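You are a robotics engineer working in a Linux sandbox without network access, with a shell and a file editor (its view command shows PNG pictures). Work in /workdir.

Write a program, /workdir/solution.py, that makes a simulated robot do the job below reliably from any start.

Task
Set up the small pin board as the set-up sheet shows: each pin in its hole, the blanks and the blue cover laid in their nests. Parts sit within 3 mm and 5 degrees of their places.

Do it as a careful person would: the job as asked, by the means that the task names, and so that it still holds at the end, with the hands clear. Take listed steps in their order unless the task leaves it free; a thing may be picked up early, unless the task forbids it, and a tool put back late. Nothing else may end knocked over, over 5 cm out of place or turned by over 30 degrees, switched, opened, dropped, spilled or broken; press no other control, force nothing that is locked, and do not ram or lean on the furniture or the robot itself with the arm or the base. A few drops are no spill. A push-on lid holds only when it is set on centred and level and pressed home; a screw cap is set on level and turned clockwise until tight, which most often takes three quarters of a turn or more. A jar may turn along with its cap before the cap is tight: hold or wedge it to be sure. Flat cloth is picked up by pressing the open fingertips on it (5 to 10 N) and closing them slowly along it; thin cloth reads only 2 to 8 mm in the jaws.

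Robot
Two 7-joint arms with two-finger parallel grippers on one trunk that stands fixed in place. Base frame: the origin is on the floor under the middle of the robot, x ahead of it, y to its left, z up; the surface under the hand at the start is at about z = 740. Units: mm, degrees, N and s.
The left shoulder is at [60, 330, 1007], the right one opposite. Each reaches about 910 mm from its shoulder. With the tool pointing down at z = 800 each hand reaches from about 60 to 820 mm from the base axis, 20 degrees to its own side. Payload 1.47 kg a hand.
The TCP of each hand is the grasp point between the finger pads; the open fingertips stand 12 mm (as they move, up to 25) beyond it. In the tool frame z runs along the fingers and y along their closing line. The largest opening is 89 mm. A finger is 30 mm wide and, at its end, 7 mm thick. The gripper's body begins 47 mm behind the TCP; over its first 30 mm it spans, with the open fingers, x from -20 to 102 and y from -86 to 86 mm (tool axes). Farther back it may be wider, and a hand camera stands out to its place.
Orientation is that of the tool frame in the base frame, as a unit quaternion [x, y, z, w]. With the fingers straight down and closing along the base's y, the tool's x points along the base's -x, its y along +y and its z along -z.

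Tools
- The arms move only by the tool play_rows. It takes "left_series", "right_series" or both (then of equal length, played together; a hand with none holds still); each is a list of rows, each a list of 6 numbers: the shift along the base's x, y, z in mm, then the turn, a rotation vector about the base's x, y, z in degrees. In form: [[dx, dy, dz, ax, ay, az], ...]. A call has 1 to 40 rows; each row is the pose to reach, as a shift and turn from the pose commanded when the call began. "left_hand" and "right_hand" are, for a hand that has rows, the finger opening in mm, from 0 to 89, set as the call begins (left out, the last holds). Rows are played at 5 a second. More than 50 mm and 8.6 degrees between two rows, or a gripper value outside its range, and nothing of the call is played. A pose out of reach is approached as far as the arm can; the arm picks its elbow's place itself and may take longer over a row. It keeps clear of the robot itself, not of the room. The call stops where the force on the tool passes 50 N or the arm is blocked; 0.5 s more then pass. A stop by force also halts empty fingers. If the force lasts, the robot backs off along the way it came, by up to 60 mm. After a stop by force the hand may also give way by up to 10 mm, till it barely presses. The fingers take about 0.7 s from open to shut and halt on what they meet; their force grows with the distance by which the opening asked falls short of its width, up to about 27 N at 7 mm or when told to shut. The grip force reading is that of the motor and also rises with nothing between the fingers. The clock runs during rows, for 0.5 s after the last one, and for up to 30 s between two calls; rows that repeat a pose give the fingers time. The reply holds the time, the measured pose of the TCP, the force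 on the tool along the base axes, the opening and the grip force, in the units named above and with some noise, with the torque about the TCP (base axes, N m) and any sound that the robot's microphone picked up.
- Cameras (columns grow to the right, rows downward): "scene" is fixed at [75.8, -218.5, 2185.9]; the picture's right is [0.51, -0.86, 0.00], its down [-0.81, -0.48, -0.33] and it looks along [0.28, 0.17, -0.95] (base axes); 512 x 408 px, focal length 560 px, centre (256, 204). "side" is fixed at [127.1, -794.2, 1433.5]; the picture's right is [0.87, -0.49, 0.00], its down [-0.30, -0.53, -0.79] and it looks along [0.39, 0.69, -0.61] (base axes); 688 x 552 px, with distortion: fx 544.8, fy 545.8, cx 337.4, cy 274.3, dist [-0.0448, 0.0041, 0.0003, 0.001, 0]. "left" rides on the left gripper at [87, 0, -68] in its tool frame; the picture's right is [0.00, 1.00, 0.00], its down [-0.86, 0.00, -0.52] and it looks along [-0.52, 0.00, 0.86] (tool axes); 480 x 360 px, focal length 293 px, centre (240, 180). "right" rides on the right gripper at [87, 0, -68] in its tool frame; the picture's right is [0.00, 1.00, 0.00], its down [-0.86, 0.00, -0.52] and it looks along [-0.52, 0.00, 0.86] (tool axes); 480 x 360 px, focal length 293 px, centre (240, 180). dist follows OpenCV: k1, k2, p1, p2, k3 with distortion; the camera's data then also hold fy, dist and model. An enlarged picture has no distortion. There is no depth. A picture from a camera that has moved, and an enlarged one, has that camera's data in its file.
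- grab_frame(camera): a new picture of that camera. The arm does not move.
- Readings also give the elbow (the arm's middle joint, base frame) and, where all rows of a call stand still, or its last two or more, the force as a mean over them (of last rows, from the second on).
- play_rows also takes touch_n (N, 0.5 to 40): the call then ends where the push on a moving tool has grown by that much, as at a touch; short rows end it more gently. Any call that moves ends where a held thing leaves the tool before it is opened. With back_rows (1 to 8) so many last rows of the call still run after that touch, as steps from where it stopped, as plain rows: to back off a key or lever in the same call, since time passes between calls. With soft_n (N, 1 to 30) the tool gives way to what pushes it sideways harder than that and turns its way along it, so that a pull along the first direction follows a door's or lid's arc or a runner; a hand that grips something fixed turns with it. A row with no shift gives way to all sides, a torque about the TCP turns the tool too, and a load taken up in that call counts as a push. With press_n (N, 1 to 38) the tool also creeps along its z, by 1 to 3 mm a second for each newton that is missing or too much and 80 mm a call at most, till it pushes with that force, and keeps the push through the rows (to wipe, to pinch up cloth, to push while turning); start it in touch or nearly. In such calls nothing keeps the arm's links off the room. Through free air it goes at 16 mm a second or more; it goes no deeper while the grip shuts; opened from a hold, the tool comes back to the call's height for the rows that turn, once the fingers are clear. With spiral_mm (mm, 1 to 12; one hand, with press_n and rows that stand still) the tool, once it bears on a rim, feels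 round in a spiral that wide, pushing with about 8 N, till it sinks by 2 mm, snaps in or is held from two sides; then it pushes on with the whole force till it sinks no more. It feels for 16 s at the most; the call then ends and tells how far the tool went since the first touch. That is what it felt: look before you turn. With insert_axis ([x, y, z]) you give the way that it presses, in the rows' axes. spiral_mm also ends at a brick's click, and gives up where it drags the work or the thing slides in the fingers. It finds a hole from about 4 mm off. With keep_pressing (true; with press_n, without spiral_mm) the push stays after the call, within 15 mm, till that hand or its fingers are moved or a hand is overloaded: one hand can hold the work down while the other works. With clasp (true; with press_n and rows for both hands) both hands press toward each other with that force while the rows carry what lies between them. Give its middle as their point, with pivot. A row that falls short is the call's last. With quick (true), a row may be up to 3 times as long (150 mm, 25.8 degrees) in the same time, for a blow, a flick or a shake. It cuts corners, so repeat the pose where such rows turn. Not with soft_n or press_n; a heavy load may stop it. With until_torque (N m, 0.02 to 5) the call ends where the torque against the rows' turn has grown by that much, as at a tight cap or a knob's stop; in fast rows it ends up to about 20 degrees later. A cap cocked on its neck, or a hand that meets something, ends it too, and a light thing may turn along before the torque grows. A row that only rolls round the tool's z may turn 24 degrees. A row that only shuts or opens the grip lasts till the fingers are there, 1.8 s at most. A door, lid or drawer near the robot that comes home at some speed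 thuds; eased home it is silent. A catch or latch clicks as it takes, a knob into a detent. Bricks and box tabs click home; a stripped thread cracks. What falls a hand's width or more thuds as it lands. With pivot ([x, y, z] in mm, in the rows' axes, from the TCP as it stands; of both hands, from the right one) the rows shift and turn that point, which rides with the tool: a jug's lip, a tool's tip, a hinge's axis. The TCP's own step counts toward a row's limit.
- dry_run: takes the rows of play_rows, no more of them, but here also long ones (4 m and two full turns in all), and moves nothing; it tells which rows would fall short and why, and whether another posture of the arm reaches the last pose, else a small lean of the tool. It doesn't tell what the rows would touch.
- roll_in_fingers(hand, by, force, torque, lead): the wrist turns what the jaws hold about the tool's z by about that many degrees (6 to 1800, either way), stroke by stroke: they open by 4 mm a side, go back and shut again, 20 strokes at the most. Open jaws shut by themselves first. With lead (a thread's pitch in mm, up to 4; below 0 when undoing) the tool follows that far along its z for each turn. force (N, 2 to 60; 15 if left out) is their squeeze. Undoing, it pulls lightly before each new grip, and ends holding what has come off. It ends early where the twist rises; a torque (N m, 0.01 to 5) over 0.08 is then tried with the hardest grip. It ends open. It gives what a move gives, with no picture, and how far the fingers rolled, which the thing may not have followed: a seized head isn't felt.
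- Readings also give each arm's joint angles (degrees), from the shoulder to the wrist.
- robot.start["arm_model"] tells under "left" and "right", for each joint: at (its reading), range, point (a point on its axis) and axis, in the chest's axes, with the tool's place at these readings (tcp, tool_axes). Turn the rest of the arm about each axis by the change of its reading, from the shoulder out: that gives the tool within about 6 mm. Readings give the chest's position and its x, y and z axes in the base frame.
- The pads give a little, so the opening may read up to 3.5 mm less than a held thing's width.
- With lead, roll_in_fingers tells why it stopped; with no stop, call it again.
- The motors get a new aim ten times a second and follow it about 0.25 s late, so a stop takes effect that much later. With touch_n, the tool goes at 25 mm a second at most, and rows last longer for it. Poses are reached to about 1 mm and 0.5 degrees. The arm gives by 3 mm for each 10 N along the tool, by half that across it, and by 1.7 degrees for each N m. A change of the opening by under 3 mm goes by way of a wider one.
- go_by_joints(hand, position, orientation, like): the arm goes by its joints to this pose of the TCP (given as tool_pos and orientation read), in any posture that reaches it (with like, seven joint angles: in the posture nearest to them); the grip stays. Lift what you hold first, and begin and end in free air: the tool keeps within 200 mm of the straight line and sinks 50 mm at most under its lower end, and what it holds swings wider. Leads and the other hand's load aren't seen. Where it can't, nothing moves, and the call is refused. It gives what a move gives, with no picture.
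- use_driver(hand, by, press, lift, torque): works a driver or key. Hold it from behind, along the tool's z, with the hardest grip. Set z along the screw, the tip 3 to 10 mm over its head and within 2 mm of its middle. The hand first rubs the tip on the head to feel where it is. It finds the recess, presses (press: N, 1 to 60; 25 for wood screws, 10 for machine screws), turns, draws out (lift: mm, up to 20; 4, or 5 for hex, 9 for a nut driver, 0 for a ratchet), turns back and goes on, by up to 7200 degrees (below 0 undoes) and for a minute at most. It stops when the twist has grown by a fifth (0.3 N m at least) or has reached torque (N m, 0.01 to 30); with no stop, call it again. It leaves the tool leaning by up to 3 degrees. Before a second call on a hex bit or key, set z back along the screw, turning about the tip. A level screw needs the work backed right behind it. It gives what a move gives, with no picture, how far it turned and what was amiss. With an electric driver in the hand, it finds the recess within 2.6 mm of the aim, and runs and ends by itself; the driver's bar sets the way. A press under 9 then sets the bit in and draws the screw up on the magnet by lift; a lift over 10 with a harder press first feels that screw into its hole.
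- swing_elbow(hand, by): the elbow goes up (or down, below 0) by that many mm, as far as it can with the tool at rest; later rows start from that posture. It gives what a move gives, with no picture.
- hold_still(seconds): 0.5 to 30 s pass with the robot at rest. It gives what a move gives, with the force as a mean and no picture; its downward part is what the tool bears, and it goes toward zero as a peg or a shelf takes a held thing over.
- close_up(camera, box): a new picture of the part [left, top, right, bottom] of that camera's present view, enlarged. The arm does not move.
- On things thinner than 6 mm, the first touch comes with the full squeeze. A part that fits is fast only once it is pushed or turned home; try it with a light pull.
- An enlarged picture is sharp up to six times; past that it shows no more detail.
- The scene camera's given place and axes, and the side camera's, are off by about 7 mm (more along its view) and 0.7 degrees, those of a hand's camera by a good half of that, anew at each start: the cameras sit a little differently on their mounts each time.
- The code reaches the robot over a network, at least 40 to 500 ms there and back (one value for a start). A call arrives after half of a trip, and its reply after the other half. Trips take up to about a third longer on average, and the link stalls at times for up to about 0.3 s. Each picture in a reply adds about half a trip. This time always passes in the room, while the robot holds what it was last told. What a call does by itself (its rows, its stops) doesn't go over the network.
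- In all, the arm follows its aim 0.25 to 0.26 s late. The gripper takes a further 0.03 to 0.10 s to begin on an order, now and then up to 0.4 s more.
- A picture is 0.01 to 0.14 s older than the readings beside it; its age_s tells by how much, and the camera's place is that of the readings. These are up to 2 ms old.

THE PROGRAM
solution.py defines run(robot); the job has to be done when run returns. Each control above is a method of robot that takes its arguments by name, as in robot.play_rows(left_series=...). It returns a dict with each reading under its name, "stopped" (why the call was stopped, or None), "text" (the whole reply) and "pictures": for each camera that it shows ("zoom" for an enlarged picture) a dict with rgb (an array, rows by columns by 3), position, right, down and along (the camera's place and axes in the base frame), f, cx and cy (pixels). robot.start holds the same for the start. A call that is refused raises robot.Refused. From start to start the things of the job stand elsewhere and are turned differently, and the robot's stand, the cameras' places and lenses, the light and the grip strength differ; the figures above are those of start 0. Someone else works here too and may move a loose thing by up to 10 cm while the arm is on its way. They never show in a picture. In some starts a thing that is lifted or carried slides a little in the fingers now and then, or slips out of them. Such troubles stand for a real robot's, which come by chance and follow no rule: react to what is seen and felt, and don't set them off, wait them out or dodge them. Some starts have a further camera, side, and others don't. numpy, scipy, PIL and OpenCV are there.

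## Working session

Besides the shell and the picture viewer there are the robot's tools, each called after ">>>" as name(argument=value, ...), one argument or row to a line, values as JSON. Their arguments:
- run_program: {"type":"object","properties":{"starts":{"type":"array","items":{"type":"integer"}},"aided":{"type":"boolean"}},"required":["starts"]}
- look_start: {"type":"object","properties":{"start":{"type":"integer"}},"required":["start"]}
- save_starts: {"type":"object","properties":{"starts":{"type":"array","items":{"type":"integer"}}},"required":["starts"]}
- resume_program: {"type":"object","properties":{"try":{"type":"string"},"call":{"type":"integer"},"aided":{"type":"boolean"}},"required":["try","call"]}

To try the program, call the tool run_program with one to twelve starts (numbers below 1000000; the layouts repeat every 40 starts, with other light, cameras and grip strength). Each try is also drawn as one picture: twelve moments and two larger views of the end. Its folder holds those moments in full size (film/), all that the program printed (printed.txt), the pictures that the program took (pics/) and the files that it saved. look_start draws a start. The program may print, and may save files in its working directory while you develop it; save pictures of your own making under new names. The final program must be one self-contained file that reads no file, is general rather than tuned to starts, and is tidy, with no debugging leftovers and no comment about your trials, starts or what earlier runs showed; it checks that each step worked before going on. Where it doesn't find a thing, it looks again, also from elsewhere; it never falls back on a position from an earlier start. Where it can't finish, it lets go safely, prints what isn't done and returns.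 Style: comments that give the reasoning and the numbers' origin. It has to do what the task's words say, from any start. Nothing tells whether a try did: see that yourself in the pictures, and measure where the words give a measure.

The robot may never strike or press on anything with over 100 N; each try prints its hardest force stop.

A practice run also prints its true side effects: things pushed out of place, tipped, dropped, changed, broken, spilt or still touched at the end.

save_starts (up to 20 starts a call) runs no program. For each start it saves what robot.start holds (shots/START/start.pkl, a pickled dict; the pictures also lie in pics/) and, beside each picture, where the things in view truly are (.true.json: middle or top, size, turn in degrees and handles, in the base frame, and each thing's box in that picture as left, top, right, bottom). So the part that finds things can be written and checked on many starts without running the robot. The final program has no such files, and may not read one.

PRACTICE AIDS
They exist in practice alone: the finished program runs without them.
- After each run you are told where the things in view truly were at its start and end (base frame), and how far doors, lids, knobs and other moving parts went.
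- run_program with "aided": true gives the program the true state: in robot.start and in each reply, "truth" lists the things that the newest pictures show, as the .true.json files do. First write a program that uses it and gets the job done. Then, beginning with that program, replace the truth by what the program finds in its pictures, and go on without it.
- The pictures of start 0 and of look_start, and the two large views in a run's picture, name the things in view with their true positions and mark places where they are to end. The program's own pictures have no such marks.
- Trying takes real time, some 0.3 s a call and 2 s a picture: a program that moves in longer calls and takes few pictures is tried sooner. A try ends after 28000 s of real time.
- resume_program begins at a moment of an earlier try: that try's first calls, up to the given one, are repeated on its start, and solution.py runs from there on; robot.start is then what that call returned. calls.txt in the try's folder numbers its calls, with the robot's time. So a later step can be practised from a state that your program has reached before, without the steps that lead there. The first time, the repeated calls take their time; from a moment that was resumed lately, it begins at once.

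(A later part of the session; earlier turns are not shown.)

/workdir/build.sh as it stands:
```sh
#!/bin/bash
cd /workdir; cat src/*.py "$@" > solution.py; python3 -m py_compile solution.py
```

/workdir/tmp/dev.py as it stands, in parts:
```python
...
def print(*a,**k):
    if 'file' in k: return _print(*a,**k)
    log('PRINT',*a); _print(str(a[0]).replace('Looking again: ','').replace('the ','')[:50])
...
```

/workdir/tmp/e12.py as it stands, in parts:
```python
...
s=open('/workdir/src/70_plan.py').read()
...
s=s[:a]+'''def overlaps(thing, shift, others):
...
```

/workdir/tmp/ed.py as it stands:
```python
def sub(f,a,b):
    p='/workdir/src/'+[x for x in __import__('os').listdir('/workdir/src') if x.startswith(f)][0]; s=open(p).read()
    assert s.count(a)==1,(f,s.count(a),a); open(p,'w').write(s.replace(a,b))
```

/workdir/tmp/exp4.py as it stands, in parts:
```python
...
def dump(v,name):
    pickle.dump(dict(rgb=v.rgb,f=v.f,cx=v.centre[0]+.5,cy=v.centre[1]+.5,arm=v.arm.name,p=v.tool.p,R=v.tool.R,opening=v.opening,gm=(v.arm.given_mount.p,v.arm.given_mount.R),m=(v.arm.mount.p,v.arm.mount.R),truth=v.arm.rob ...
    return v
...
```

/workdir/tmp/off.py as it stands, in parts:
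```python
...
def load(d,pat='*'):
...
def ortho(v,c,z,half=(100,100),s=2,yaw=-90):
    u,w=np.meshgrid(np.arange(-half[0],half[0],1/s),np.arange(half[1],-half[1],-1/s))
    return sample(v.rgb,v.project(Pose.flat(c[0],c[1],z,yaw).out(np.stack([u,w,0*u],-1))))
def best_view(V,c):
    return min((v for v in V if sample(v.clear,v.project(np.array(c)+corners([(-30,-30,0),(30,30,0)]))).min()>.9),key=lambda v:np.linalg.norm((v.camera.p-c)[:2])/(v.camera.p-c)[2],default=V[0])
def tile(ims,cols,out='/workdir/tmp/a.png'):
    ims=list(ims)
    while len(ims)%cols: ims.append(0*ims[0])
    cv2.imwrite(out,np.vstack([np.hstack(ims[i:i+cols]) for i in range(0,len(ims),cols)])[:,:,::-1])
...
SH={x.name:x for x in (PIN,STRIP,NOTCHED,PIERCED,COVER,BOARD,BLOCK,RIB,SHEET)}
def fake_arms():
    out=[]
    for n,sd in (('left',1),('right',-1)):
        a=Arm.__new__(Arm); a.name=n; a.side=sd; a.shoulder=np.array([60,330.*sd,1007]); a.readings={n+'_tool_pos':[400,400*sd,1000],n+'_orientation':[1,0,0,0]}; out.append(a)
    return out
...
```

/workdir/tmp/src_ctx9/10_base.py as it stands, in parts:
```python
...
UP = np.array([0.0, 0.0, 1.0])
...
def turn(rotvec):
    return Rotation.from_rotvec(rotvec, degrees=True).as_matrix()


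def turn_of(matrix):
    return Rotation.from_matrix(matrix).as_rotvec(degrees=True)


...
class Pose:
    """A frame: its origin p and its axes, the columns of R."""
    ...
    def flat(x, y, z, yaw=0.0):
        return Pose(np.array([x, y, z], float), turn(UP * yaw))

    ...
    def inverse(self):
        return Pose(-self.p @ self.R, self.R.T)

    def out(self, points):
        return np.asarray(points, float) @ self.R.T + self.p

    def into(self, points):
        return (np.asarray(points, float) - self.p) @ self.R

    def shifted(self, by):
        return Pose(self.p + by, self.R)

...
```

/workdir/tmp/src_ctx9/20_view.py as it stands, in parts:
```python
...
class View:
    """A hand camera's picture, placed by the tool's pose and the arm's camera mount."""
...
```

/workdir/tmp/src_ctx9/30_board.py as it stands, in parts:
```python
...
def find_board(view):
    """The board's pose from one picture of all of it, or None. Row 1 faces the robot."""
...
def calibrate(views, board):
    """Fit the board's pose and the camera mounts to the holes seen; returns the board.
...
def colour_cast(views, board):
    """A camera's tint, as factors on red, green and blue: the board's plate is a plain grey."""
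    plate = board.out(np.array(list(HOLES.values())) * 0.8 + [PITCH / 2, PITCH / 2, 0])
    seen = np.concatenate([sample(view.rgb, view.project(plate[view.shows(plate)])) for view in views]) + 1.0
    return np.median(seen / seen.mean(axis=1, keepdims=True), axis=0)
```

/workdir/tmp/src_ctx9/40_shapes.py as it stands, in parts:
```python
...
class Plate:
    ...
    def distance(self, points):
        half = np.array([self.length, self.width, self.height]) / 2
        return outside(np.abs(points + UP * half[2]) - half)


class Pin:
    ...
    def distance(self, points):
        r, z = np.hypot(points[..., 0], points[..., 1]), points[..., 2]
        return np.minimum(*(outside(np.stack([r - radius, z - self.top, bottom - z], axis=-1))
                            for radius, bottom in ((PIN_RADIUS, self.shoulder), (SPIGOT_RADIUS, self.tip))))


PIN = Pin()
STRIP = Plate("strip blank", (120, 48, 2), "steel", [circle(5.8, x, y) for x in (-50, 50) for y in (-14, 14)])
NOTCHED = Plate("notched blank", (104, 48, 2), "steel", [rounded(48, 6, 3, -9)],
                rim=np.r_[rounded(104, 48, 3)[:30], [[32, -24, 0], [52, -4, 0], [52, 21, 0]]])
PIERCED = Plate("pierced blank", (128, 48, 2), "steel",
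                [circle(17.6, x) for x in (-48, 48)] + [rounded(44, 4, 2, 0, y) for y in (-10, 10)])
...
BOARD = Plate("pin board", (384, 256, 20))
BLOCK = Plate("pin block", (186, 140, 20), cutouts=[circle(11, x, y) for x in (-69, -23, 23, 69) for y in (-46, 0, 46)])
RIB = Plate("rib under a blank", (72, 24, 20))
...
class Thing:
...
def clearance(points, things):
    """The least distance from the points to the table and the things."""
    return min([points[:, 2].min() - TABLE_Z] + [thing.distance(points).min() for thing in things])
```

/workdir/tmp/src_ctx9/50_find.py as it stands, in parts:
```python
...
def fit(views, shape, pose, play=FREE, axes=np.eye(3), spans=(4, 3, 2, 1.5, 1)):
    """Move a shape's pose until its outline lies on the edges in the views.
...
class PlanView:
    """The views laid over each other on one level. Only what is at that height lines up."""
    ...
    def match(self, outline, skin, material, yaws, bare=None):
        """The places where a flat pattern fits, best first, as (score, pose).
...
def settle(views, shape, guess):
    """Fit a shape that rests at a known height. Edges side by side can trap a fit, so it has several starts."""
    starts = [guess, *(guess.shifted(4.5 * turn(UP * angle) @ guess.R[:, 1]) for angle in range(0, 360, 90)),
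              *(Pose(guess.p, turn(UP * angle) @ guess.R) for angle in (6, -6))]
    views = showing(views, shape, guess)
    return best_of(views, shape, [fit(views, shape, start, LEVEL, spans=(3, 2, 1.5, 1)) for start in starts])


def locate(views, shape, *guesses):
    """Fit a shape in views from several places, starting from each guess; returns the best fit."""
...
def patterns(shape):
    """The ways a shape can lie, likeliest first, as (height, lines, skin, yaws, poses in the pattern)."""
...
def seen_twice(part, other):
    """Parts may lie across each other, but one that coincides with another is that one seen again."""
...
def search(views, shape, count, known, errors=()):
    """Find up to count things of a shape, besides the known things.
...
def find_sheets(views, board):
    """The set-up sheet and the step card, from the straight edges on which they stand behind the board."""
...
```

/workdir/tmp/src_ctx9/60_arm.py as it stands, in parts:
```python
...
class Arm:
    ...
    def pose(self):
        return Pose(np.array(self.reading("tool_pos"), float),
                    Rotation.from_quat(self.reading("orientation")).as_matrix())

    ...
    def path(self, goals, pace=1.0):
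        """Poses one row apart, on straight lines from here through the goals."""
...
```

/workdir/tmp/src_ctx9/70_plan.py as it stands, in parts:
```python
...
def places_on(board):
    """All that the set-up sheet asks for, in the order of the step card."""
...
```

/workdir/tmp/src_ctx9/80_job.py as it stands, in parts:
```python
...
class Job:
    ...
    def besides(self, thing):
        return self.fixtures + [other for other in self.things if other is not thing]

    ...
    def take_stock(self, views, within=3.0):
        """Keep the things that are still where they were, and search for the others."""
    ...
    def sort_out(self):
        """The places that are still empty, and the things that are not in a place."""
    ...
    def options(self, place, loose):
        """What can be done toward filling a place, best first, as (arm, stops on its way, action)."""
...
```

View /workdir/tmp/a.png

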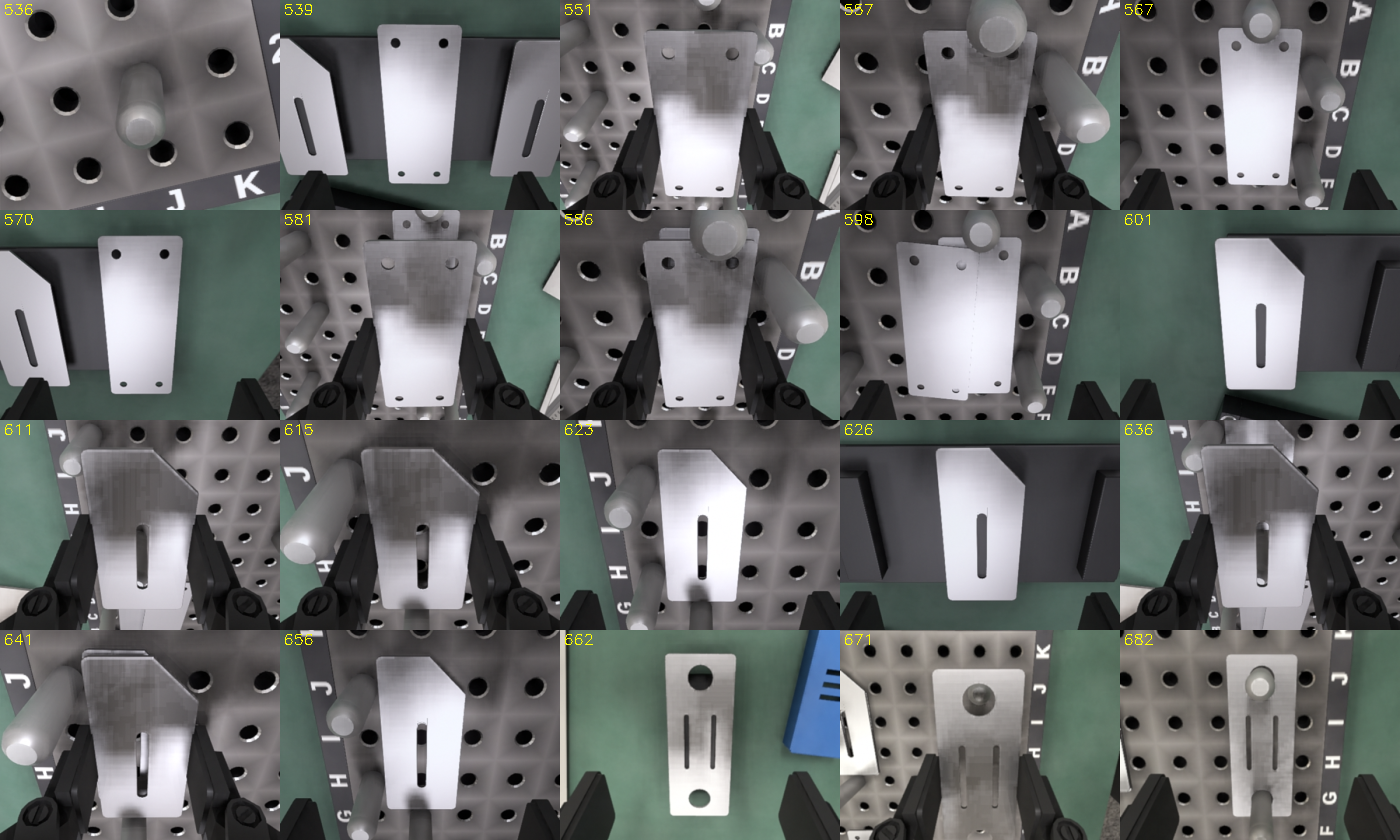

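View /workdir/tmp/b.png

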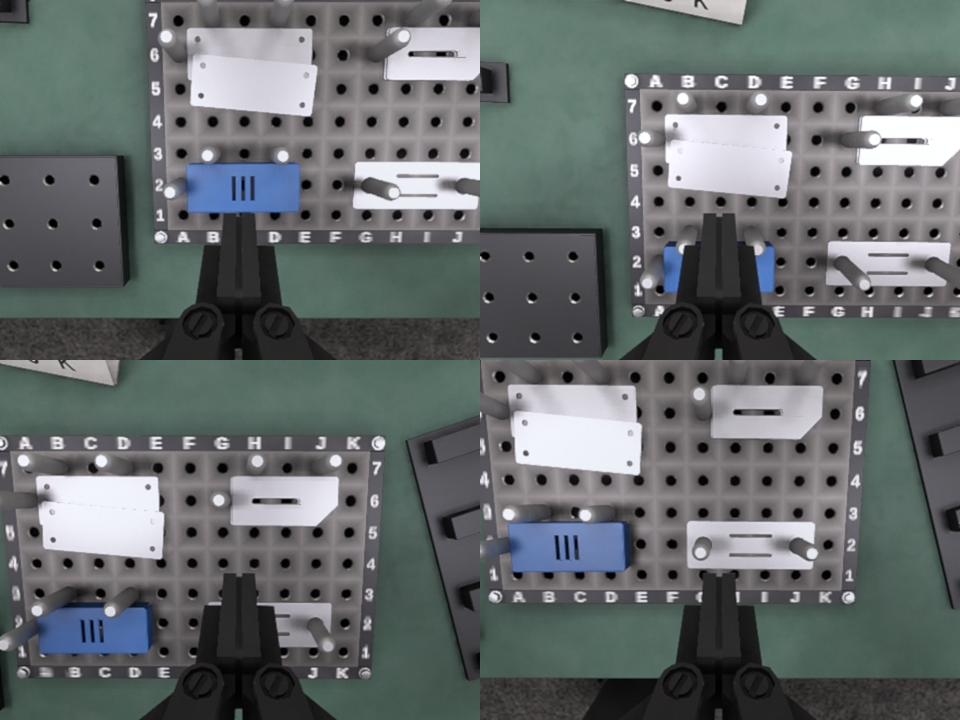

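```bash
cd /workdir && cat src/20_view.py && sed -n 60,146p src/40_shapes.py && cat runs/037_start287/pics/$(ls runs/037_start287/pics | grep json | sed -n 40p); echo; ls runs/037_start287/pics/*.png | xargs -n1 basename | sort -n | sed 's/.png//' | head -150 | tr '\n' ' '
```

```text
# ---------------------------------------------------------------------------
# Pictures
# ---------------------------------------------------------------------------

MATERIALS = ("steel", "blue", "colourless")
FAINT_EDGE = 4.0        # grey levels per pixel; about the grain of the cameras


class View:
    """A hand camera's picture, placed by the tool's pose and the arm's camera mount."""

    def __init__(self, picture, arm):
        self.rgb, self.f = picture["rgb"], picture["f"]
        # The camera data count from a pixel's corner, arrays from its middle.
        self.centre = np.array([picture["cx"], picture["cy"]]) - 0.5
        self.arm, self.tool = arm, arm.pose
        # What blocks the sight, each as a set of points round it.
        self.screens = [self.tool.out(corners([low - 0.5, high + 0.5])) for low, high in finger_boxes(arm.opening)]

    @property
    def camera(self):
        return self.tool @ self.arm.mount

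    def project(self, points):
        q = self.camera.into(points)
        return self.f * q[..., :2] / np.maximum(q[..., 2:], 1.0) + self.centre

    def on_level(self, pixels, z):
        camera = self.camera
        rays = np.c_[(pixels - self.centre) / self.f, np.ones(len(pixels))] @ camera.R.T
        return camera.p + rays * (z - camera.p[2]) / np.minimum(rays[:, 2:], -1e-3)

    def pixels_per_mm(self, point):
        return self.f / max(self.camera.into(point)[2], 1.0)

    @cached_property
    def colours(self):
        return contrast_colours(self.rgb)

    @cached_property
    def materials(self):
        # Glare is white whatever the tint, so all colours are cut off at the same level.
        return material_map(np.minimum(self.rgb / self.arm.cast, 255 / self.arm.cast.max()))

    def shows(self, points):
        return sample(self.clear, self.project(points)) > 0.99

    @cached_property
    def clear(self):
        """1 where the picture shows the room, 0 where a screen hides it."""
        mask = np.ones(self.rgb.shape[:2], np.float32)
        for screen in self.screens:
            cv2.fillConvexPoly(mask, cv2.convexHull(self.project(screen).round().astype(np.int32)), 0.0)
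        return mask


def sample(image, pixels):
    """Interpolated image values at an array of pixel positions; 0 outside the picture."""
    flat = np.clip(pixels, -9, 9999).astype(np.float32).reshape(-1, 2)
    # remap takes two-dimensional maps with sides under 32768.
    padded = np.pad(flat, ((0, 256 - len(flat) % 256), (0, 0))).reshape(-1, 256, 2)
    values = cv2.remap(image, padded, None, cv2.INTER_LINEAR)
    return values.reshape(-1, *image.shape[2:])[:len(flat)].reshape(pixels.shape[:-1] + image.shape[2:])


def contrast_colours(rgb):
    """Brightness and two colour differences. Grey steel can be as bright as the green mat,
    so colour has to count toward an edge."""
    mix = np.float32([[0.33, 0.34, 0.33], [-1.2, 1.2, 0.0], [0.0, -0.7, 0.7]])
    return cv2.GaussianBlur(cv2.transform(rgb.astype(np.float32), mix), None, 0.7)


def ramp(value, zero, one):
    return np.clip((value - zero) / (one - zero), 0, 1)


def material_map(rgb):
    """For each pixel, from 0 to 1, how well it passes for each of MATERIALS.

    Only colour ratios and loose limits on brightness are used, as the exposure varies.
    """
    r, g, b = cv2.split(cv2.GaussianBlur(rgb.astype(np.float32), None, 0.8) + 8)
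    green, blue, light = np.log(g * g / (r * b)) / 2, np.log(b / r), (r + g + b) / 3
    neutral = ramp(green, 0.15, 0.08) * ramp(blue, 0.35, 0.2)    # the mat's green is 0.17
    glare = ramp(light, 190, 225)
    return cv2.merge([neutral * ramp(light, 35, 65), np.maximum(ramp(blue, 0.2, 0.4), glare / 2), neutral])




class Pin:
    """A nest pin. Its frame is in its middle, with z from the spigot to the domed head."""

    name, material, width, long_axis = "pin", MATERIALS.index("steel"), 2 * PIN_RADIUS, UP
    top, shoulder, tip = PIN_LENGTH / 2, SPIGOT_LENGTH - PIN_LENGTH / 2, -PIN_LENGTH / 2
    # Profiles as (radius, z) from the bottom up.
    spigot = [(0, tip), (4.3, tip), (SPIGOT_RADIUS, tip + 0.7), (SPIGOT_RADIUS, shoulder)]
    body = [(0, shoulder), (PIN_RADIUS, shoulder), (PIN_RADIUS, top - 5), (7.0, top - 2.4), (4.7, top), (0, top)]
    face = trace(circle(9.4) + UP * top, 1.8)
    skin = np.outer(np.linspace(shoulder + 7, top - 8, 21), UP)
    rings = spigot + body + [(PIN_RADIUS, z) for z in range(-12, 24, 5)]
    hull = np.array([radius * heading(angle) + UP * z for radius, z in rings for angle in range(0, 360, 30) if radius])

    def edges(self, eye):
        """The outline as seen from eye: where the turned surface faces away from it."""
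        def outline(profile):
            """The faces of the profile turn away at some angle round the axis; arcs link these."""
            line = []
            for (r0, z0), (r1, z1) in zip(profile, profile[1:]):
                cosine = (r0 + (r1 - r0) / max(z1 - z0, 1e-6) * (eye[2] - z0)) / (np.hypot(*eye[:2]) + 1e-6)
                angle = np.arccos(np.clip(cosine, -1, 1))
                line += [(r0, a, z0) for a in np.linspace(line[-1][1] if line else angle, angle, 7) if r0]
                line += [(r1, angle, z1)] if r1 else []
            r, a, z = np.transpose(line)
            toward = np.arctan2(eye[1], eye[0])
            return joined(trace(np.c_[r * np.cos(toward + side * a), r * np.sin(toward + side * a), z], 1.8)
                          for side in (1, -1))

        lines = [outline(self.spigot), outline(self.body)]
        if eye[2] > self.top + 0.4 * np.hypot(*eye[:2]):
            lines.append(self.face)
        points, directions = joined(lines)
        # Pieces in the plane through eye and axis only link arcs; the body may hide the spigot.
        across = unit(np.cross(UP, eye))
        shown = (np.abs(points @ across) > 1.0) | (np.abs(directions @ across) > 0.9)
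        if eye[2] > self.shoulder + 1:
            rays = eye - points
            passing = points + rays * (self.shoulder - points[:, 2:]) / np.maximum(rays[:, 2:], 1.0)
            shown &= (points[:, 2] > self.shoulder - 0.01) | (np.hypot(*passing.T[:2]) > PIN_RADIUS)
        return points[shown], directions[shown]

    def distance(self, points):
        r, z = np.hypot(points[..., 0], points[..., 1]), points[..., 2]
        return np.minimum(*(outside(np.stack([r - radius, z - self.top, bottom - z], axis=-1))
                            for radius, bottom in ((PIN_RADIUS, self.shoulder), (SPIGOT_RADIUS, self.tip))))


PIN = Pin()
STRIP = Plate("strip blank", (120, 48, 2), "steel", [circle(5.8, x, y) for x in (-50, 50) for y in (-14, 14)])
NOTCHED = Plate("notched blank", (104, 48, 2), "steel", [rounded(48, 6, 3, -9)],
                rim=np.r_[rounded(104, 48, 3)[:30], [[32, -24, 0], [52, -4, 0], [52, 21, 0]]])
PIERCED = Plate("pierced blank", (128, 48, 2), "steel",
                [circle(17.6, x) for x in (-48, 48)] + [rounded(44, 4, 2, 0, y) for y in (-10, 10)])
COVER = Plate("blue cover", (110, 48, 18), "blue", [rounded(4, 24, 0.5, x) for x in (-9, 0, 9)])
PARTS = (STRIP, NOTCHED, PIERCED, COVER)

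# What stays where it is, and must not be hit.
BOARD = Plate("pin board", (384, 256, 20))
BLOCK = Plate("pin block", (186, 140, 20), cutouts=[circle(11, x, y) for x in (-69, -23, 23, 69) for y in (-46, 0, 46)])
RIB = Plate("rib under a blank", (72, 24, 20))
SHEET = Plate("sheet", (430, 310, 500))      # taken as solid behind, where its stand is
SHEET_SLOPE = 62.0


@dataclass(eq=False)
class Thing:
    shape: object
    pose: Pose
    merit: float = 1.0      # how well it was seen
    moves: int = 0          # how often it has been handled
    stuck: tuple = ()       # the directions in which it did not give way to a shove

    @property
    def hull(self):
        return self.pose.out(self.shape.hull)

    def distance(self, points):
        return self.shape.distance(self.pose.into(points))


def clearance(points, things):
    """The least distance from the points to the table and the things."""
    return min([points[:, 2].min() - TABLE_Z] + [thing.distance(points).min() for thing in things])


{"position": [564.2, -7.7, 1152.2], "right": [0.341, -0.9401, 0.002], "down": [-0.9395, -0.3408, -0.0351], "along": [0.0336, 0.0101, -0.9994], "f": 293.4, "cx": 240.0, "cy": 180.0, "age_s": 0.027}
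000_left 000_right 000_scene 000_side 018_right 020_right 023_right 025_right 027_right 030_right 032_right 034_right 037_right 039_right 042_right 044_right 050_left 053_left 055_left 057_left 060_left 062_left 064_left 067_left 069_left 072_left 074_left 082_zoom 084_zoom 100_zoom 109_zoom 116_zoom 130_zoom 144_zoom 148_zoom 162_zoom 172_zoom 176_zoom 187_zoom 196_zoom 199_zoom 210_zoom 219_zoom 225_zoom 239_zoom 254_zoom 260_zoom 273_zoom 282_zoom 285_zoom 296_zoom 306_zoom 309_zoom 320_zoom 328_zoom 335_zoom 347_zoom 357_zoom 360_zoom 372_zoom 383_zoom 387_zoom 398_zoom 402_zoom 411_zoom 414_zoom 425_zoom 429_zoom 441_zoom 444_zoom 453_zoom 457_zoom 468_zoom 471_zoom 480_zoom 484_zoom 497_zoom 504_zoom 520_right 522_right 524_right 526_right 528_right 530_right 532_right 535_right 540_left 542_left 544_left 546_left 548_left 550_left 552_left 554_left 562_right 564_right 566_right 568_right 570_right 572_right 574_right 576_right 581_left 583_left 585_left 587_left 589_left 591_left 593_left 595_left 603_right 605_right 607_right 609_right 611_right 613_right 615_right 617_right 622_left 624_left 626_left 628_left 630_left 632_left 634_left 636_left 643_zoom 650_right 652_right 654_right 656_right 658_right 660_right 662_right 664_right 669_left 671_left 673_left 675_left 677_left 679_left 681_left 684_left 691_right 693_right 695_right 697_right 699_right 701_right 703_right 
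```

```bash
cd /workdir && cat runs/037_start287/pics/504_zoom.json; echo; cat > tmp/clean.py <<'E'
# offline loader for clean runs (no dev logs): rebuilds views from pics/*.json and calibrates as the program does
exec(open('/workdir/tmp/off.py').read())
import json
NOM=Pose(np.array([86.5,0,-67.4]),turn(turn_of(np.array([[0,1,0],[-.857,0,-.515],[-.515,0,.857]]).T)))
class Run:
    def __init__(s,d):
        s.d=d if '/' in d else glob.glob(f'/workdir/runs/*_start{d}')[-1]
        s.fs={int(os.path.basename(f).split('_')[0]):f for f in glob.glob(s.d+'/pics/*.png') if not os.path.basename(f).startswith('000')}
        s.ns=sorted(s.fs); s.arms={a.name:a for a in fake_arms()}
        for a in s.arms.values(): a.mount=a.given_mount=NOM; a.cast=np.ones(3); a.load=None
        first=[n for n in s.ns if n<min(m for m in s.ns if 'zoom' in s.fs[m])]
        s.first=[s.view(n) for n in first[-22:]]
        c=s.d+'/cal.pk'
        if os.path.exists(c):
            b,M,fx=pickle.load(open(c,'rb')); s.board=Pose(*b)
            for k,(p,R,cast) in M.items(): s.arms[k].mount=Pose(p,R); s.arms[k].cast=cast
            s.fixtures=[Thing(SH[a],Pose(p,R)) for a,p,R in fx]
        else:
            b=find_board(s.view(first[-23]))
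            for k,V in (('right',s.first[:11]),('left',s.first)):
                b=calibrate(V,b); s.arms[k].cast=colour_cast([v for v in V if v.arm.name==k],b)
            s.board=b; s.fixtures=[Thing(BOARD,b),*find_sheets(s.first,b)]; s.fixtures+=search(s.first,BLOCK,1,s.fixtures)
            j=s.job([]); j.take_stock(s.first)
            s.fixtures+=[Thing(RIB,t.pose.shifted(-UP*t.shape.height)) for t in j.things if t.shape in (STRIP,NOTCHED,PIERCED)]
            pickle.dump(((b.p,b.R),{k:(a.mount.p,a.mount.R,a.cast) for k,a in s.arms.items()},[(t.shape.name,t.pose.p,t.pose.R) for t in s.fixtures]),open(c,'wb'))
    def view(s,n,arm=None,opening=0):
        f=s.fs[n]; j=json.load(open(f[:-4]+'.json')); j['rgb']=cv2.imread(f)[:,:,::-1].copy()
        a=s.arms[arm or os.path.basename(f)[:-4].split('_')[1]]
        t=Pose(np.array(j['position']),turn(turn_of(np.column_stack([j['right'],j['down'],j['along']]))))@NOM.inverse()
        a.readings={a.name+'_tool_pos':t.p,a.name+'_orientation':Rotation.from_matrix(t.R).as_quat(),a.name+'_opening':opening}
        return View(j,a)
    def views(s,a,b): return [s.view(n) for n in s.ns if a<=n<=b and 'zoom' not in s.fs[n]]
    def job(s,things):
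        j=Job.__new__(Job); j.arms=[s.arms['right'],s.arms['left']]; j.errors=[]; j.fixtures=list(s.fixtures); j.things=list(things); j.board=s.board; j.places=places_on(s.board); j.at_work=[]
        return j
    def done(s,n=17): return [Thing(p.shape,p.pose,.85) for p in places_on(s.board)[:n]]
def T(t): return f"{t.shape.name} {t.pose.p} tilt {t.pose.tilt:.1f} yaw {t.pose.yaw:.0f} m {t.merit:.2f}"
def show(j,n=3):
    e,l=j.sort_out(); t0=time.time()
    if not e: return print('   all done')
    for arm,stops,act in islice(j.options(e[0],l),n):
        t=act.args[0]
        print('  ',e[0].name,'|',act.func.__name__,t.shape.name,t.pose.p,round(t.merit,2),arm.name,(act.args[2].p,act.args[3]) if act.func.__name__=='shove' else (act.args[1].place.name,act.args[1].cost))
    print('   for',e[0].name,'time',round(time.time()-t0,1))
E
cat > tmp/c1.py <<'E'
exec(open('/workdir/tmp/clean.py').read())
r=Run('287'); print(r.board.p,r.board.yaw)
j=r.job(r.done(15))
for a,b in ((520,554),(562,595),(603,636)):
    V=r.views(a,b); t0=time.time(); j.take_stock(V); print(a,time.time()-t0)
    for t in j.things:
        if t.shape is not PIN: print('  ',T(t))
    show(j)
    j.errors+=[t for t in j.things if t.shape is PIERCED]; j.things=[t for t in j.things if t.shape is not PIERCED]
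V=r.views(520,554); c=np.array([470,25,764.])
tile([ortho(best_view(V,c),c,764,half=(130,100),s=2.5),cv2.resize(cv2.imread(r.fs[643])[:,:,::-1],(650,500))],2)
E
python3 tmp/c1.py
```

```text
{"position": [529.2, 181.1, 910.8], "right": [-1.0, 0.004, -0.001], "down": [0.0028, 0.8556, 0.5177], "along": [0.003, 0.5177, -0.8556], "f": 422.5, "cx": 237.8, "cy": 213.1, "age_s": 0.038}
[425.85 -50.59 760.  ] -89.93887164198257
520 24.73677968978882
   strip blank [489.75  41.48 762.  ] tilt 0.0 yaw -90 m 0.85
   strip blank [489.75  41.48 764.  ] tilt 0.0 yaw -90 m 0.57
   notched blank [ 489.95 -142.52  762.  ] tilt 0.0 yaw -90 m 0.85
   notched blank [ 489.95 -142.52  764.  ] tilt 0.0 yaw -90 m 0.77
   blue cover [439.68 288.93 758.  ] tilt 0.0 yaw 85 m 0.86
   for pierced blank time 0.0
562 19.06491208076477
   strip blank [489.75  41.48 762.  ] tilt 0.0 yaw -90 m 0.85
   strip blank [489.75  41.48 764.  ] tilt 0.0 yaw -90 m 0.56
   notched blank [ 489.95 -142.52  762.  ] tilt 0.0 yaw -90 m 0.85
   notched blank [ 489.95 -142.52  764.  ] tilt 0.0 yaw -90 m 0.72
   blue cover [439.68 288.93 758.  ] tilt 0.0 yaw 85 m 0.81
   for pierced blank time 0.0
603 33.34736514091492
   strip blank [489.75  41.48 762.  ] tilt 0.0 yaw -90 m 0.85
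   notched blank [ 489.95 -142.52  762.  ] tilt 0.0 yaw -90 m 0.85
   notched blank [ 489.95 -142.52  764.  ] tilt 0.0 yaw -90 m 0.75
   blue cover [439.68 288.93 758.  ] tilt 0.0 yaw 85 m 0.82
   strip blank [462.02  12.86 762.  ] tilt 0.0 yaw 79 m 0.55
   second strip blank | shove strip blank [462.02  12.86 762.  ] 0.55 right (array([462.02,  12.86, 786.8 ]), array([29.13, 29.51,  0.  ]))
   second strip blank | shove strip blank [462.02  12.86 762.  ] 0.55 left (array([462.02,  12.86, 786.8 ]), array([29.13, 29.51,  0.  ]))
   second strip blank | shove strip blank [462.02  12.86 762.  ] 0.55 right (array([462.02,  12.86, 786.8 ]), array([29.13, 29.51,  0.  ]))
   for second strip blank time 0.0
```

View /workdir/tmp/a.png

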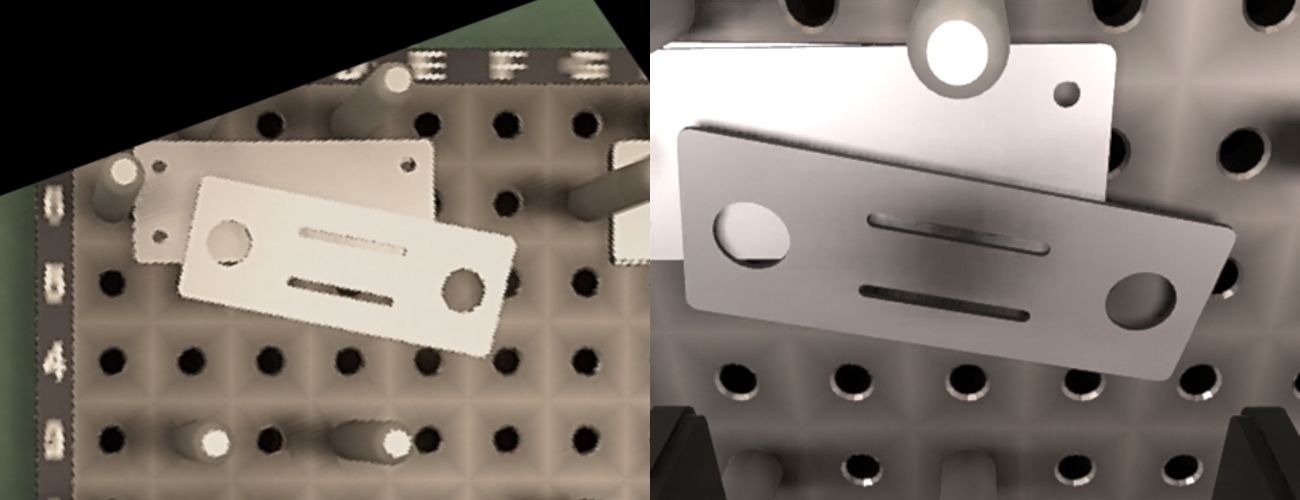

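```bash
cd /workdir && sed -n 1,58p src/40_shapes.py && cat > tmp/c2.py <<'E'
exec(open('/workdir/tmp/clean.py').read())
r=Run('287')
j=r.job(r.done(15)); V=r.views(520,554); known=j.besides(None); j.things[12].merit=.57
shape=PIERCED
for z,outline,skin,yaws,poses in patterns(shape)[:1]+patterns(shape)[2:3]:
    for score,place in islice(PlanView(V,z).match(outline,skin,shape.material,yaws),4):
        t=locate(V,shape,*[place@p for p in poses]); raw=fit(V,shape,place@poses[0])
        print(z,round(score,2),place.p,'free',round(clearance(place.p[None],known),1),T(t),'raw',raw.p,round(raw.tilt,1),'skin',round(clearance(t.pose.out(shape.skin),known),1),[ (seen_twice(t,o),round(np.mean(o.shape.distance(o.pose.into(t.hull)*[1,1,.3])<8),2)) for o in j.things[11:13]])
print('276')
r=Run('276'); j=r.job(r.done(17)); V=r.views(778,784); known=j.besides(None)
shape=STRIP
for z,outline,skin,yaws,poses in patterns(shape)[:1]:
    for score,place in islice(PlanView(V,z).match(outline,skin,shape.material,yaws),6):
        t=locate(V,shape,*[place@p for p in poses]); raw=fit(V,shape,place@poses[0])
        print(z,round(score,2),place.p,T(t),'raw',raw.p,round(raw.tilt,1))
v=r.view(598,'right',80)
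print(T(settle([v],STRIP,j.things[12].pose)), T(settle([v],STRIP,Pose.flat(609,-113,764,-95))))
E
python3 tmp/c2.py
```

```text
# ---------------------------------------------------------------------------
# Shapes of the things, from measuring them
# ---------------------------------------------------------------------------

def trace(line, step):
    """Evenly spread points on a chain of straight pieces, and its direction at each."""
    line = np.asarray(line, float)
    run = np.r_[0, np.cumsum(np.linalg.norm(np.diff(line, axis=0), axis=1))]
    at = np.linspace(0, run[-1], max(int(run[-1] / step), 8) + 1)
    ends = np.column_stack([np.interp(at, run, column) for column in line.T])
    return (ends[1:] + ends[:-1]) / 2, unit(np.diff(ends, axis=0))


def joined(traces):
    return tuple(np.concatenate(each) for each in zip(*traces))


def rounded(length, width, radius, x=0.0, y=0.0):
    """A closed rectangle with round corners; slots and circles are its limiting cases."""
    ring = [[x, y, 0] + np.sign(heading(quarter + 45)) * [length / 2 - radius, width / 2 - radius, 0]
            + radius * heading(quarter + angle)
            for quarter in range(0, 360, 90) for angle in range(0, 91, 10)]
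    return np.array(ring + ring[:1])


def circle(diameter, x=0.0, y=0.0):
    return rounded(diameter, diameter, diameter / 2, x, y)


def lattice(length, width, step):
    xs, ys = (np.linspace(-side / 2, side / 2, int(side / step) + 2) for side in (length, width))
    return np.array(list(product(xs, ys, [0.0])))


def outside(excess):
    """Distance to a box or cylinder, below 0 inside, from how far points exceed each half size."""
    return np.linalg.norm(np.maximum(excess, 0), axis=-1) + np.minimum(excess.max(axis=-1), 0)


class Plate:
    """A flat thing. Its frame is in the middle of its top face, with x along its length."""

    long_axis = heading(0)

    def __init__(self, name, size, material="colourless", cutouts=(), rim=None):
        self.name, self.material = name, MATERIALS.index(material)
        self.length, self.width, self.height = size
        self.symmetry = 180 if rim is None else 360
        rim = rounded(self.length, self.width, 3) if rim is None else rim
        self.outline = joined(trace(line, 2.5) for line in (rim, *cutouts))
        self.skin = lattice(self.length - 12, self.width - 12, 12)
        self.hull = np.concatenate([trace(rim, 6)[0] - UP * z for z in (0, self.height)])

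    def edges(self, eye):
        return self.outline

    def distance(self, points):
        half = np.array([self.length, self.width, self.height]) / 2
762.0 0.75 [463.  17. 762.] free 2.0 pierced blank [463.21  16.58 764.98] tilt 5.0 yaw 79 m 0.80 raw [463.21  16.58 764.98] 5.0 skin 1.2 [(np.True_, np.float64(0.42)), (np.False_, np.float64(0.42))]
762.0 0.38 [467.5  38.  762. ] free 0.0 pierced blank [467.54  38.42 762.  ] tilt 0.0 yaw 79 m 0.39 raw [467.67  38.54 764.63] 2.8 skin 0.0 [(np.True_, np.float64(0.51)), (np.False_, np.float64(0.51))]
762.0 0.38 [704.5 120.5 762. ] free -39.9 pierced blank [704.53 120.89 762.12] tilt 11.7 yaw 88 m 0.32 raw [704.53 120.89 762.12] 11.7 skin -51.7 [(np.False_, np.float64(0.0)), (np.False_, np.float64(0.0))]
762.0 0.37 [425.5  60.5 762. ] free 2.0 pierced blank [425.6   61.65 762.  ] tilt 0.0 yaw 93 m 0.34 raw [425.5   61.65 762.  ] 2.7 skin 2.0 [(np.False_, np.float64(0.0)), (np.False_, np.float64(0.0))]
773.0 0.51 [463.   18.5 773. ] free 9.4 pierced blank [463.19  16.6  765.04] tilt 5.3 yaw 79 m 0.80 raw [463.21  16.61 765.06] 5.0 skin 1.3 [(np.True_, np.float64(0.42)), (np.False_, np.float64(0.42))]
773.0 0.38 [700.   99.5 773. ] free -31.1 pierced blank [700.44  99.33 773.49] tilt 15.1 yaw 89 m 0.32 raw [700.44  99.33 773.49] 15.1 skin -49.1 [(np.False_, np.float64(0.0)), (np.False_, np.float64(0.0))]
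773.0 0.38 [698.5 116.  773. ] free -29.5 pierced blank [700.14 115.76 773.89] tilt 14.8 yaw 90 m 0.34 raw [700.14 115.76 773.89] 14.8 skin -49.3 [(np.False_, np.float64(0.0)), (np.False_, np.float64(0.0))]
773.0 0.37 [698.5 128.  773. ] free -29.4 pierced blank [700.61 126.99 773.48] tilt 15.4 yaw 89 m 0.34 raw [700.61 126.99 773.48] 15.4 skin -48.7 [(np.False_, np.float64(0.0)), (np.False_, np.float64(0.0))]
276
762.0 0.68 [ 610.  -113.5  762. ] strip blank [ 609.36 -113.05  762.  ] tilt 0.0 yaw 85 m 0.79 raw [ 609.26 -113.18  763.81] 3.4
762.0 0.58 [ 511. -277.  762.] strip blank [ 510.87 -276.77  762.  ] tilt 0.0 yaw 90 m 0.55 raw [ 511.05 -276.76  762.93] 1.3
762.0 0.52 [ 511. -286.  762.] strip blank [ 510.79 -285.01  762.  ] tilt 0.0 yaw 90 m 0.54 raw [ 510.91 -285.06  762.69] 0.9
762.0 0.49 [ 638.5 -109.   762. ] strip blank [ 638.77 -109.49  762.  ] tilt 0.0 yaw 90 m 0.58 raw [ 638.81 -109.52  761.75] 0.3
762.0 0.46 [ 638.5 -278.5  762. ] strip blank [ 639.11 -278.55  762.  ] tilt 0.0 yaw 90 m 0.41 raw [ 638.94 -278.58  763.63] 1.6
762.0 0.45 [ 640.  -314.5  762. ] strip blank [ 638.52 -313.68  764.83] tilt 2.0 yaw 89 m 0.47 raw [ 638.52 -313.68  764.83] 2.0
strip blank [ 638.63 -107.69  764.  ] tilt 0.0 yaw -90 m 0.48 strip blank [ 610.16 -113.3   764.  ] tilt 0.0 yaw -95 m 0.69
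```

```bash
cd /workdir && cat > solution.py <<'E'
import numpy as np
def say(tag,r):
    print(tag,r.get('time_s'),r.get('right_tool_pos'),r.get('right_orientation'),'op',r.get('right_opening'),'g',r.get('right_grasp_force'),'F',r.get('right_wrist_force'),'T',r.get('right_ft_torque'),r.get('stopped'))
def look(robot):
    r=robot.grab_frame(camera='right')
    for t in r.get('truth',[]):
        if 'strip' in t['name']: print('   ',{k:t[k] for k in t if k in('centre','tilt','turn','turned')})
def run(robot):
    say('start',robot.start); look(robot)
    r=robot.play_rows(right_series=[[0]*6]*3,right_hand=58.); say('open',r); print(r['text'][:400]); look(robot)
E
```

```text
(no output)
```

>>> resume_program(
  try="037_start276",
  call=538,
  aided=true,
)

```text
start 276: the program ran to its end; ended at 1154 s after 3 calls; force stops 1, the hardest at 50 N; side effects: none; picture: runs/038_start276/film.png
truly, at the start (base frame, mm): nest pin middle [658.0, 28.0, 771.0], turned -14.0 degrees; nest pin middle [417.0, -1.0, 748.0], turned 73.0 degrees; nest pin middle [398.0, -98.0, 771.0], turned 10.0 degrees; nest pin middle [576.0, 238.0, 771.0], turned -149.0 degrees; nest pin middle [438.0, 315.0, 771.0], turned -162.0 degrees; nest pin middle [501.0, 331.0, 771.0], turned -96.0 degrees; nest pin middle [521.0, 242.0, 771.0], turned -66.0 degrees; nest pin middle [482.0, 246.0, 748.0], turned -2.0 degrees; nest pin middle [479.0, -40.0, 778.0], turned -130.0 degrees; nest pin middle [370.0, 181.0, 771.0], turned 14.0 degrees; nest pin middle [585.0, 32.0, 771.0], turned -152.0 degrees; strip blank middle [471.0, -550.0, 761.0], turned -71.0 degrees; strip blank middle [622.0, -499.0, 761.0], turned -71.0 degrees; notched blank middle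 [547.0, -525.0, 761.0], turned -71.0 degrees; notched blank middle [698.0, -473.0, 761.0], turned -71.0 degrees; pierced blank middle [697.0, 165.0, 761.0], turned -92.0 degrees
truly, at the end (base frame, mm): nest pin middle [511.0, -328.0, 778.0], turned -21.0 degrees; nest pin middle [639.0, -40.0, 778.0], turned 86.0 degrees; nest pin middle [639.0, -232.0, 778.0], turned 10.0 degrees; nest pin middle [511.0, -40.0, 778.0], turned -163.0 degrees; nest pin middle [543.0, -72.0, 778.0], turned 168.0 degrees; nest pin middle [671.0, -136.0, 778.0], turned -169.0 degrees; nest pin middle [543.0, -136.0, 778.0], turned -57.0 degrees; nest pin middle [671.0, -72.0, 778.0], turned -33.0 degrees; nest pin middle [671.0, -264.0, 778.0], turned -136.0 degrees; nest pin middle [671.0, -328.0, 778.0], turned 14.0 degrees; nest pin middle [511.0, -232.0, 778.0], turned -124.0 degrees; strip blank middle [607.0, -113.0, 763.0], turned 83.0 degrees; strip blank middle [639.0, -109.0, 761.0], turned 90.0 degrees; notched blank middle [547.0, -525.0, 761.0], turned -71.0 degrees; notched blank middle [698.0, -473.0, 761.0], turned -71.0 degrees; pierced blank middle [697.0, 165.0, 761.0], turned -92.0 degrees
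start 1150.6 [639.2, -109.3, 789.0] [0.708, 0.706, 0.004, 0.005] op 20.7 g 2.2 F [-0.7, 0.2, 4.4] T [-0.01, 0.1, -0.02] stopped in row 2 (right hand): the force on the tool passed its limit at 50 N (the readings are from after the stop); the commanded pose is now the measured one
    {'centre': [631.0, -113.0, 763.0], 'tilt': 0}
    {'centre': [639.0, -109.0, 761.0], 'tilt': 0}
open 1153.6 [639.1, -110.1, 788.2] [0.708, 0.706, 0.006, 0.006] op 57.4 g 0.1 F [-0.4, -0.2, -0.1] T [0.01, 0.0, -0.01] None
time_s: 1153.6
left_tool_pos: [366.4, 587.4, 1056.9]
left_orientation: [0.94, 0.34, 0.0, -0.001]
left_wrist_force: [0.6, -0.2, -0.2]
left_mean force: [0.06, 0.13, 0.02]
left_ft_torque: [-0.01, -0.01, 0.04]
left_opening: 79.6
left_grasp_force: 0.0
left_joint angles: [-38.4, -15.5, -1.4, 118.2, -0.5, 77.2, 0.3]
left_elbow: [39.1, 312.9, 1304.4]
right_tool_pos: [639.1, -110.1, 788.2]
right_orientatio
    {'centre': [607.0, -113.0, 763.0], 'tilt': 3}
    {'centre': [639.0, -109.0, 761.0], 'tilt': 0}
```

```bash
cd /workdir && cp tmp/solution_037.py solution.py && nproc && cat tmp/ed.py && cat tmp/stress.py && cat build.sh && python3 - <<'E'
exec(open('/workdir/tmp/ed.py').read())
import inspect
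print(sub.__code__.co_varnames)
E
```

```text
2
def sub(f,a,b):
    p='/workdir/src/'+[x for x in __import__('os').listdir('/workdir/src') if x.startswith(f)][0]; s=open(p).read()
    assert s.count(a)==1,(f,s.count(a),a); open(p,'w').write(s.replace(a,b))
# practice only: let things fall at random moments of a carry, to exercise the recovery
_play=Arm.play; RNG={}
def _dropping(self,poses,opening=None,**o):
    rng=RNG.setdefault(0,np.random.default_rng(int(abs(self.robot.start['left_tool_pos'][0])*10)))
    if self.load and 'press_n' not in o and len(poses)>2 and RNG.get("n",0)<4 and rng.random()<len(poses)*(.001 if self.load.shape is PIN else .012):
        k=int(rng.integers(0,len(poses)-1)); RNG['n']=RNG.get('n',0)+1; load,self.load=self.load,None; log('INDUCED')
        if k: _play(self,poses[:k])
        _play(self,poses[k:k+3],load.shape.width+3.5); self.load=load
        return _play(self,[self.pose]*3,0)
    return _play(self,poses,opening,**o)
Arm.play=_dropping; Job.MOST_SETBACKS=10
#!/bin/bash
cd /workdir; cat src/*.py "$@" > solution.py; python3 -m py_compile solution.py
('f', 'a', 'b', 'x', 'p', 's')
```

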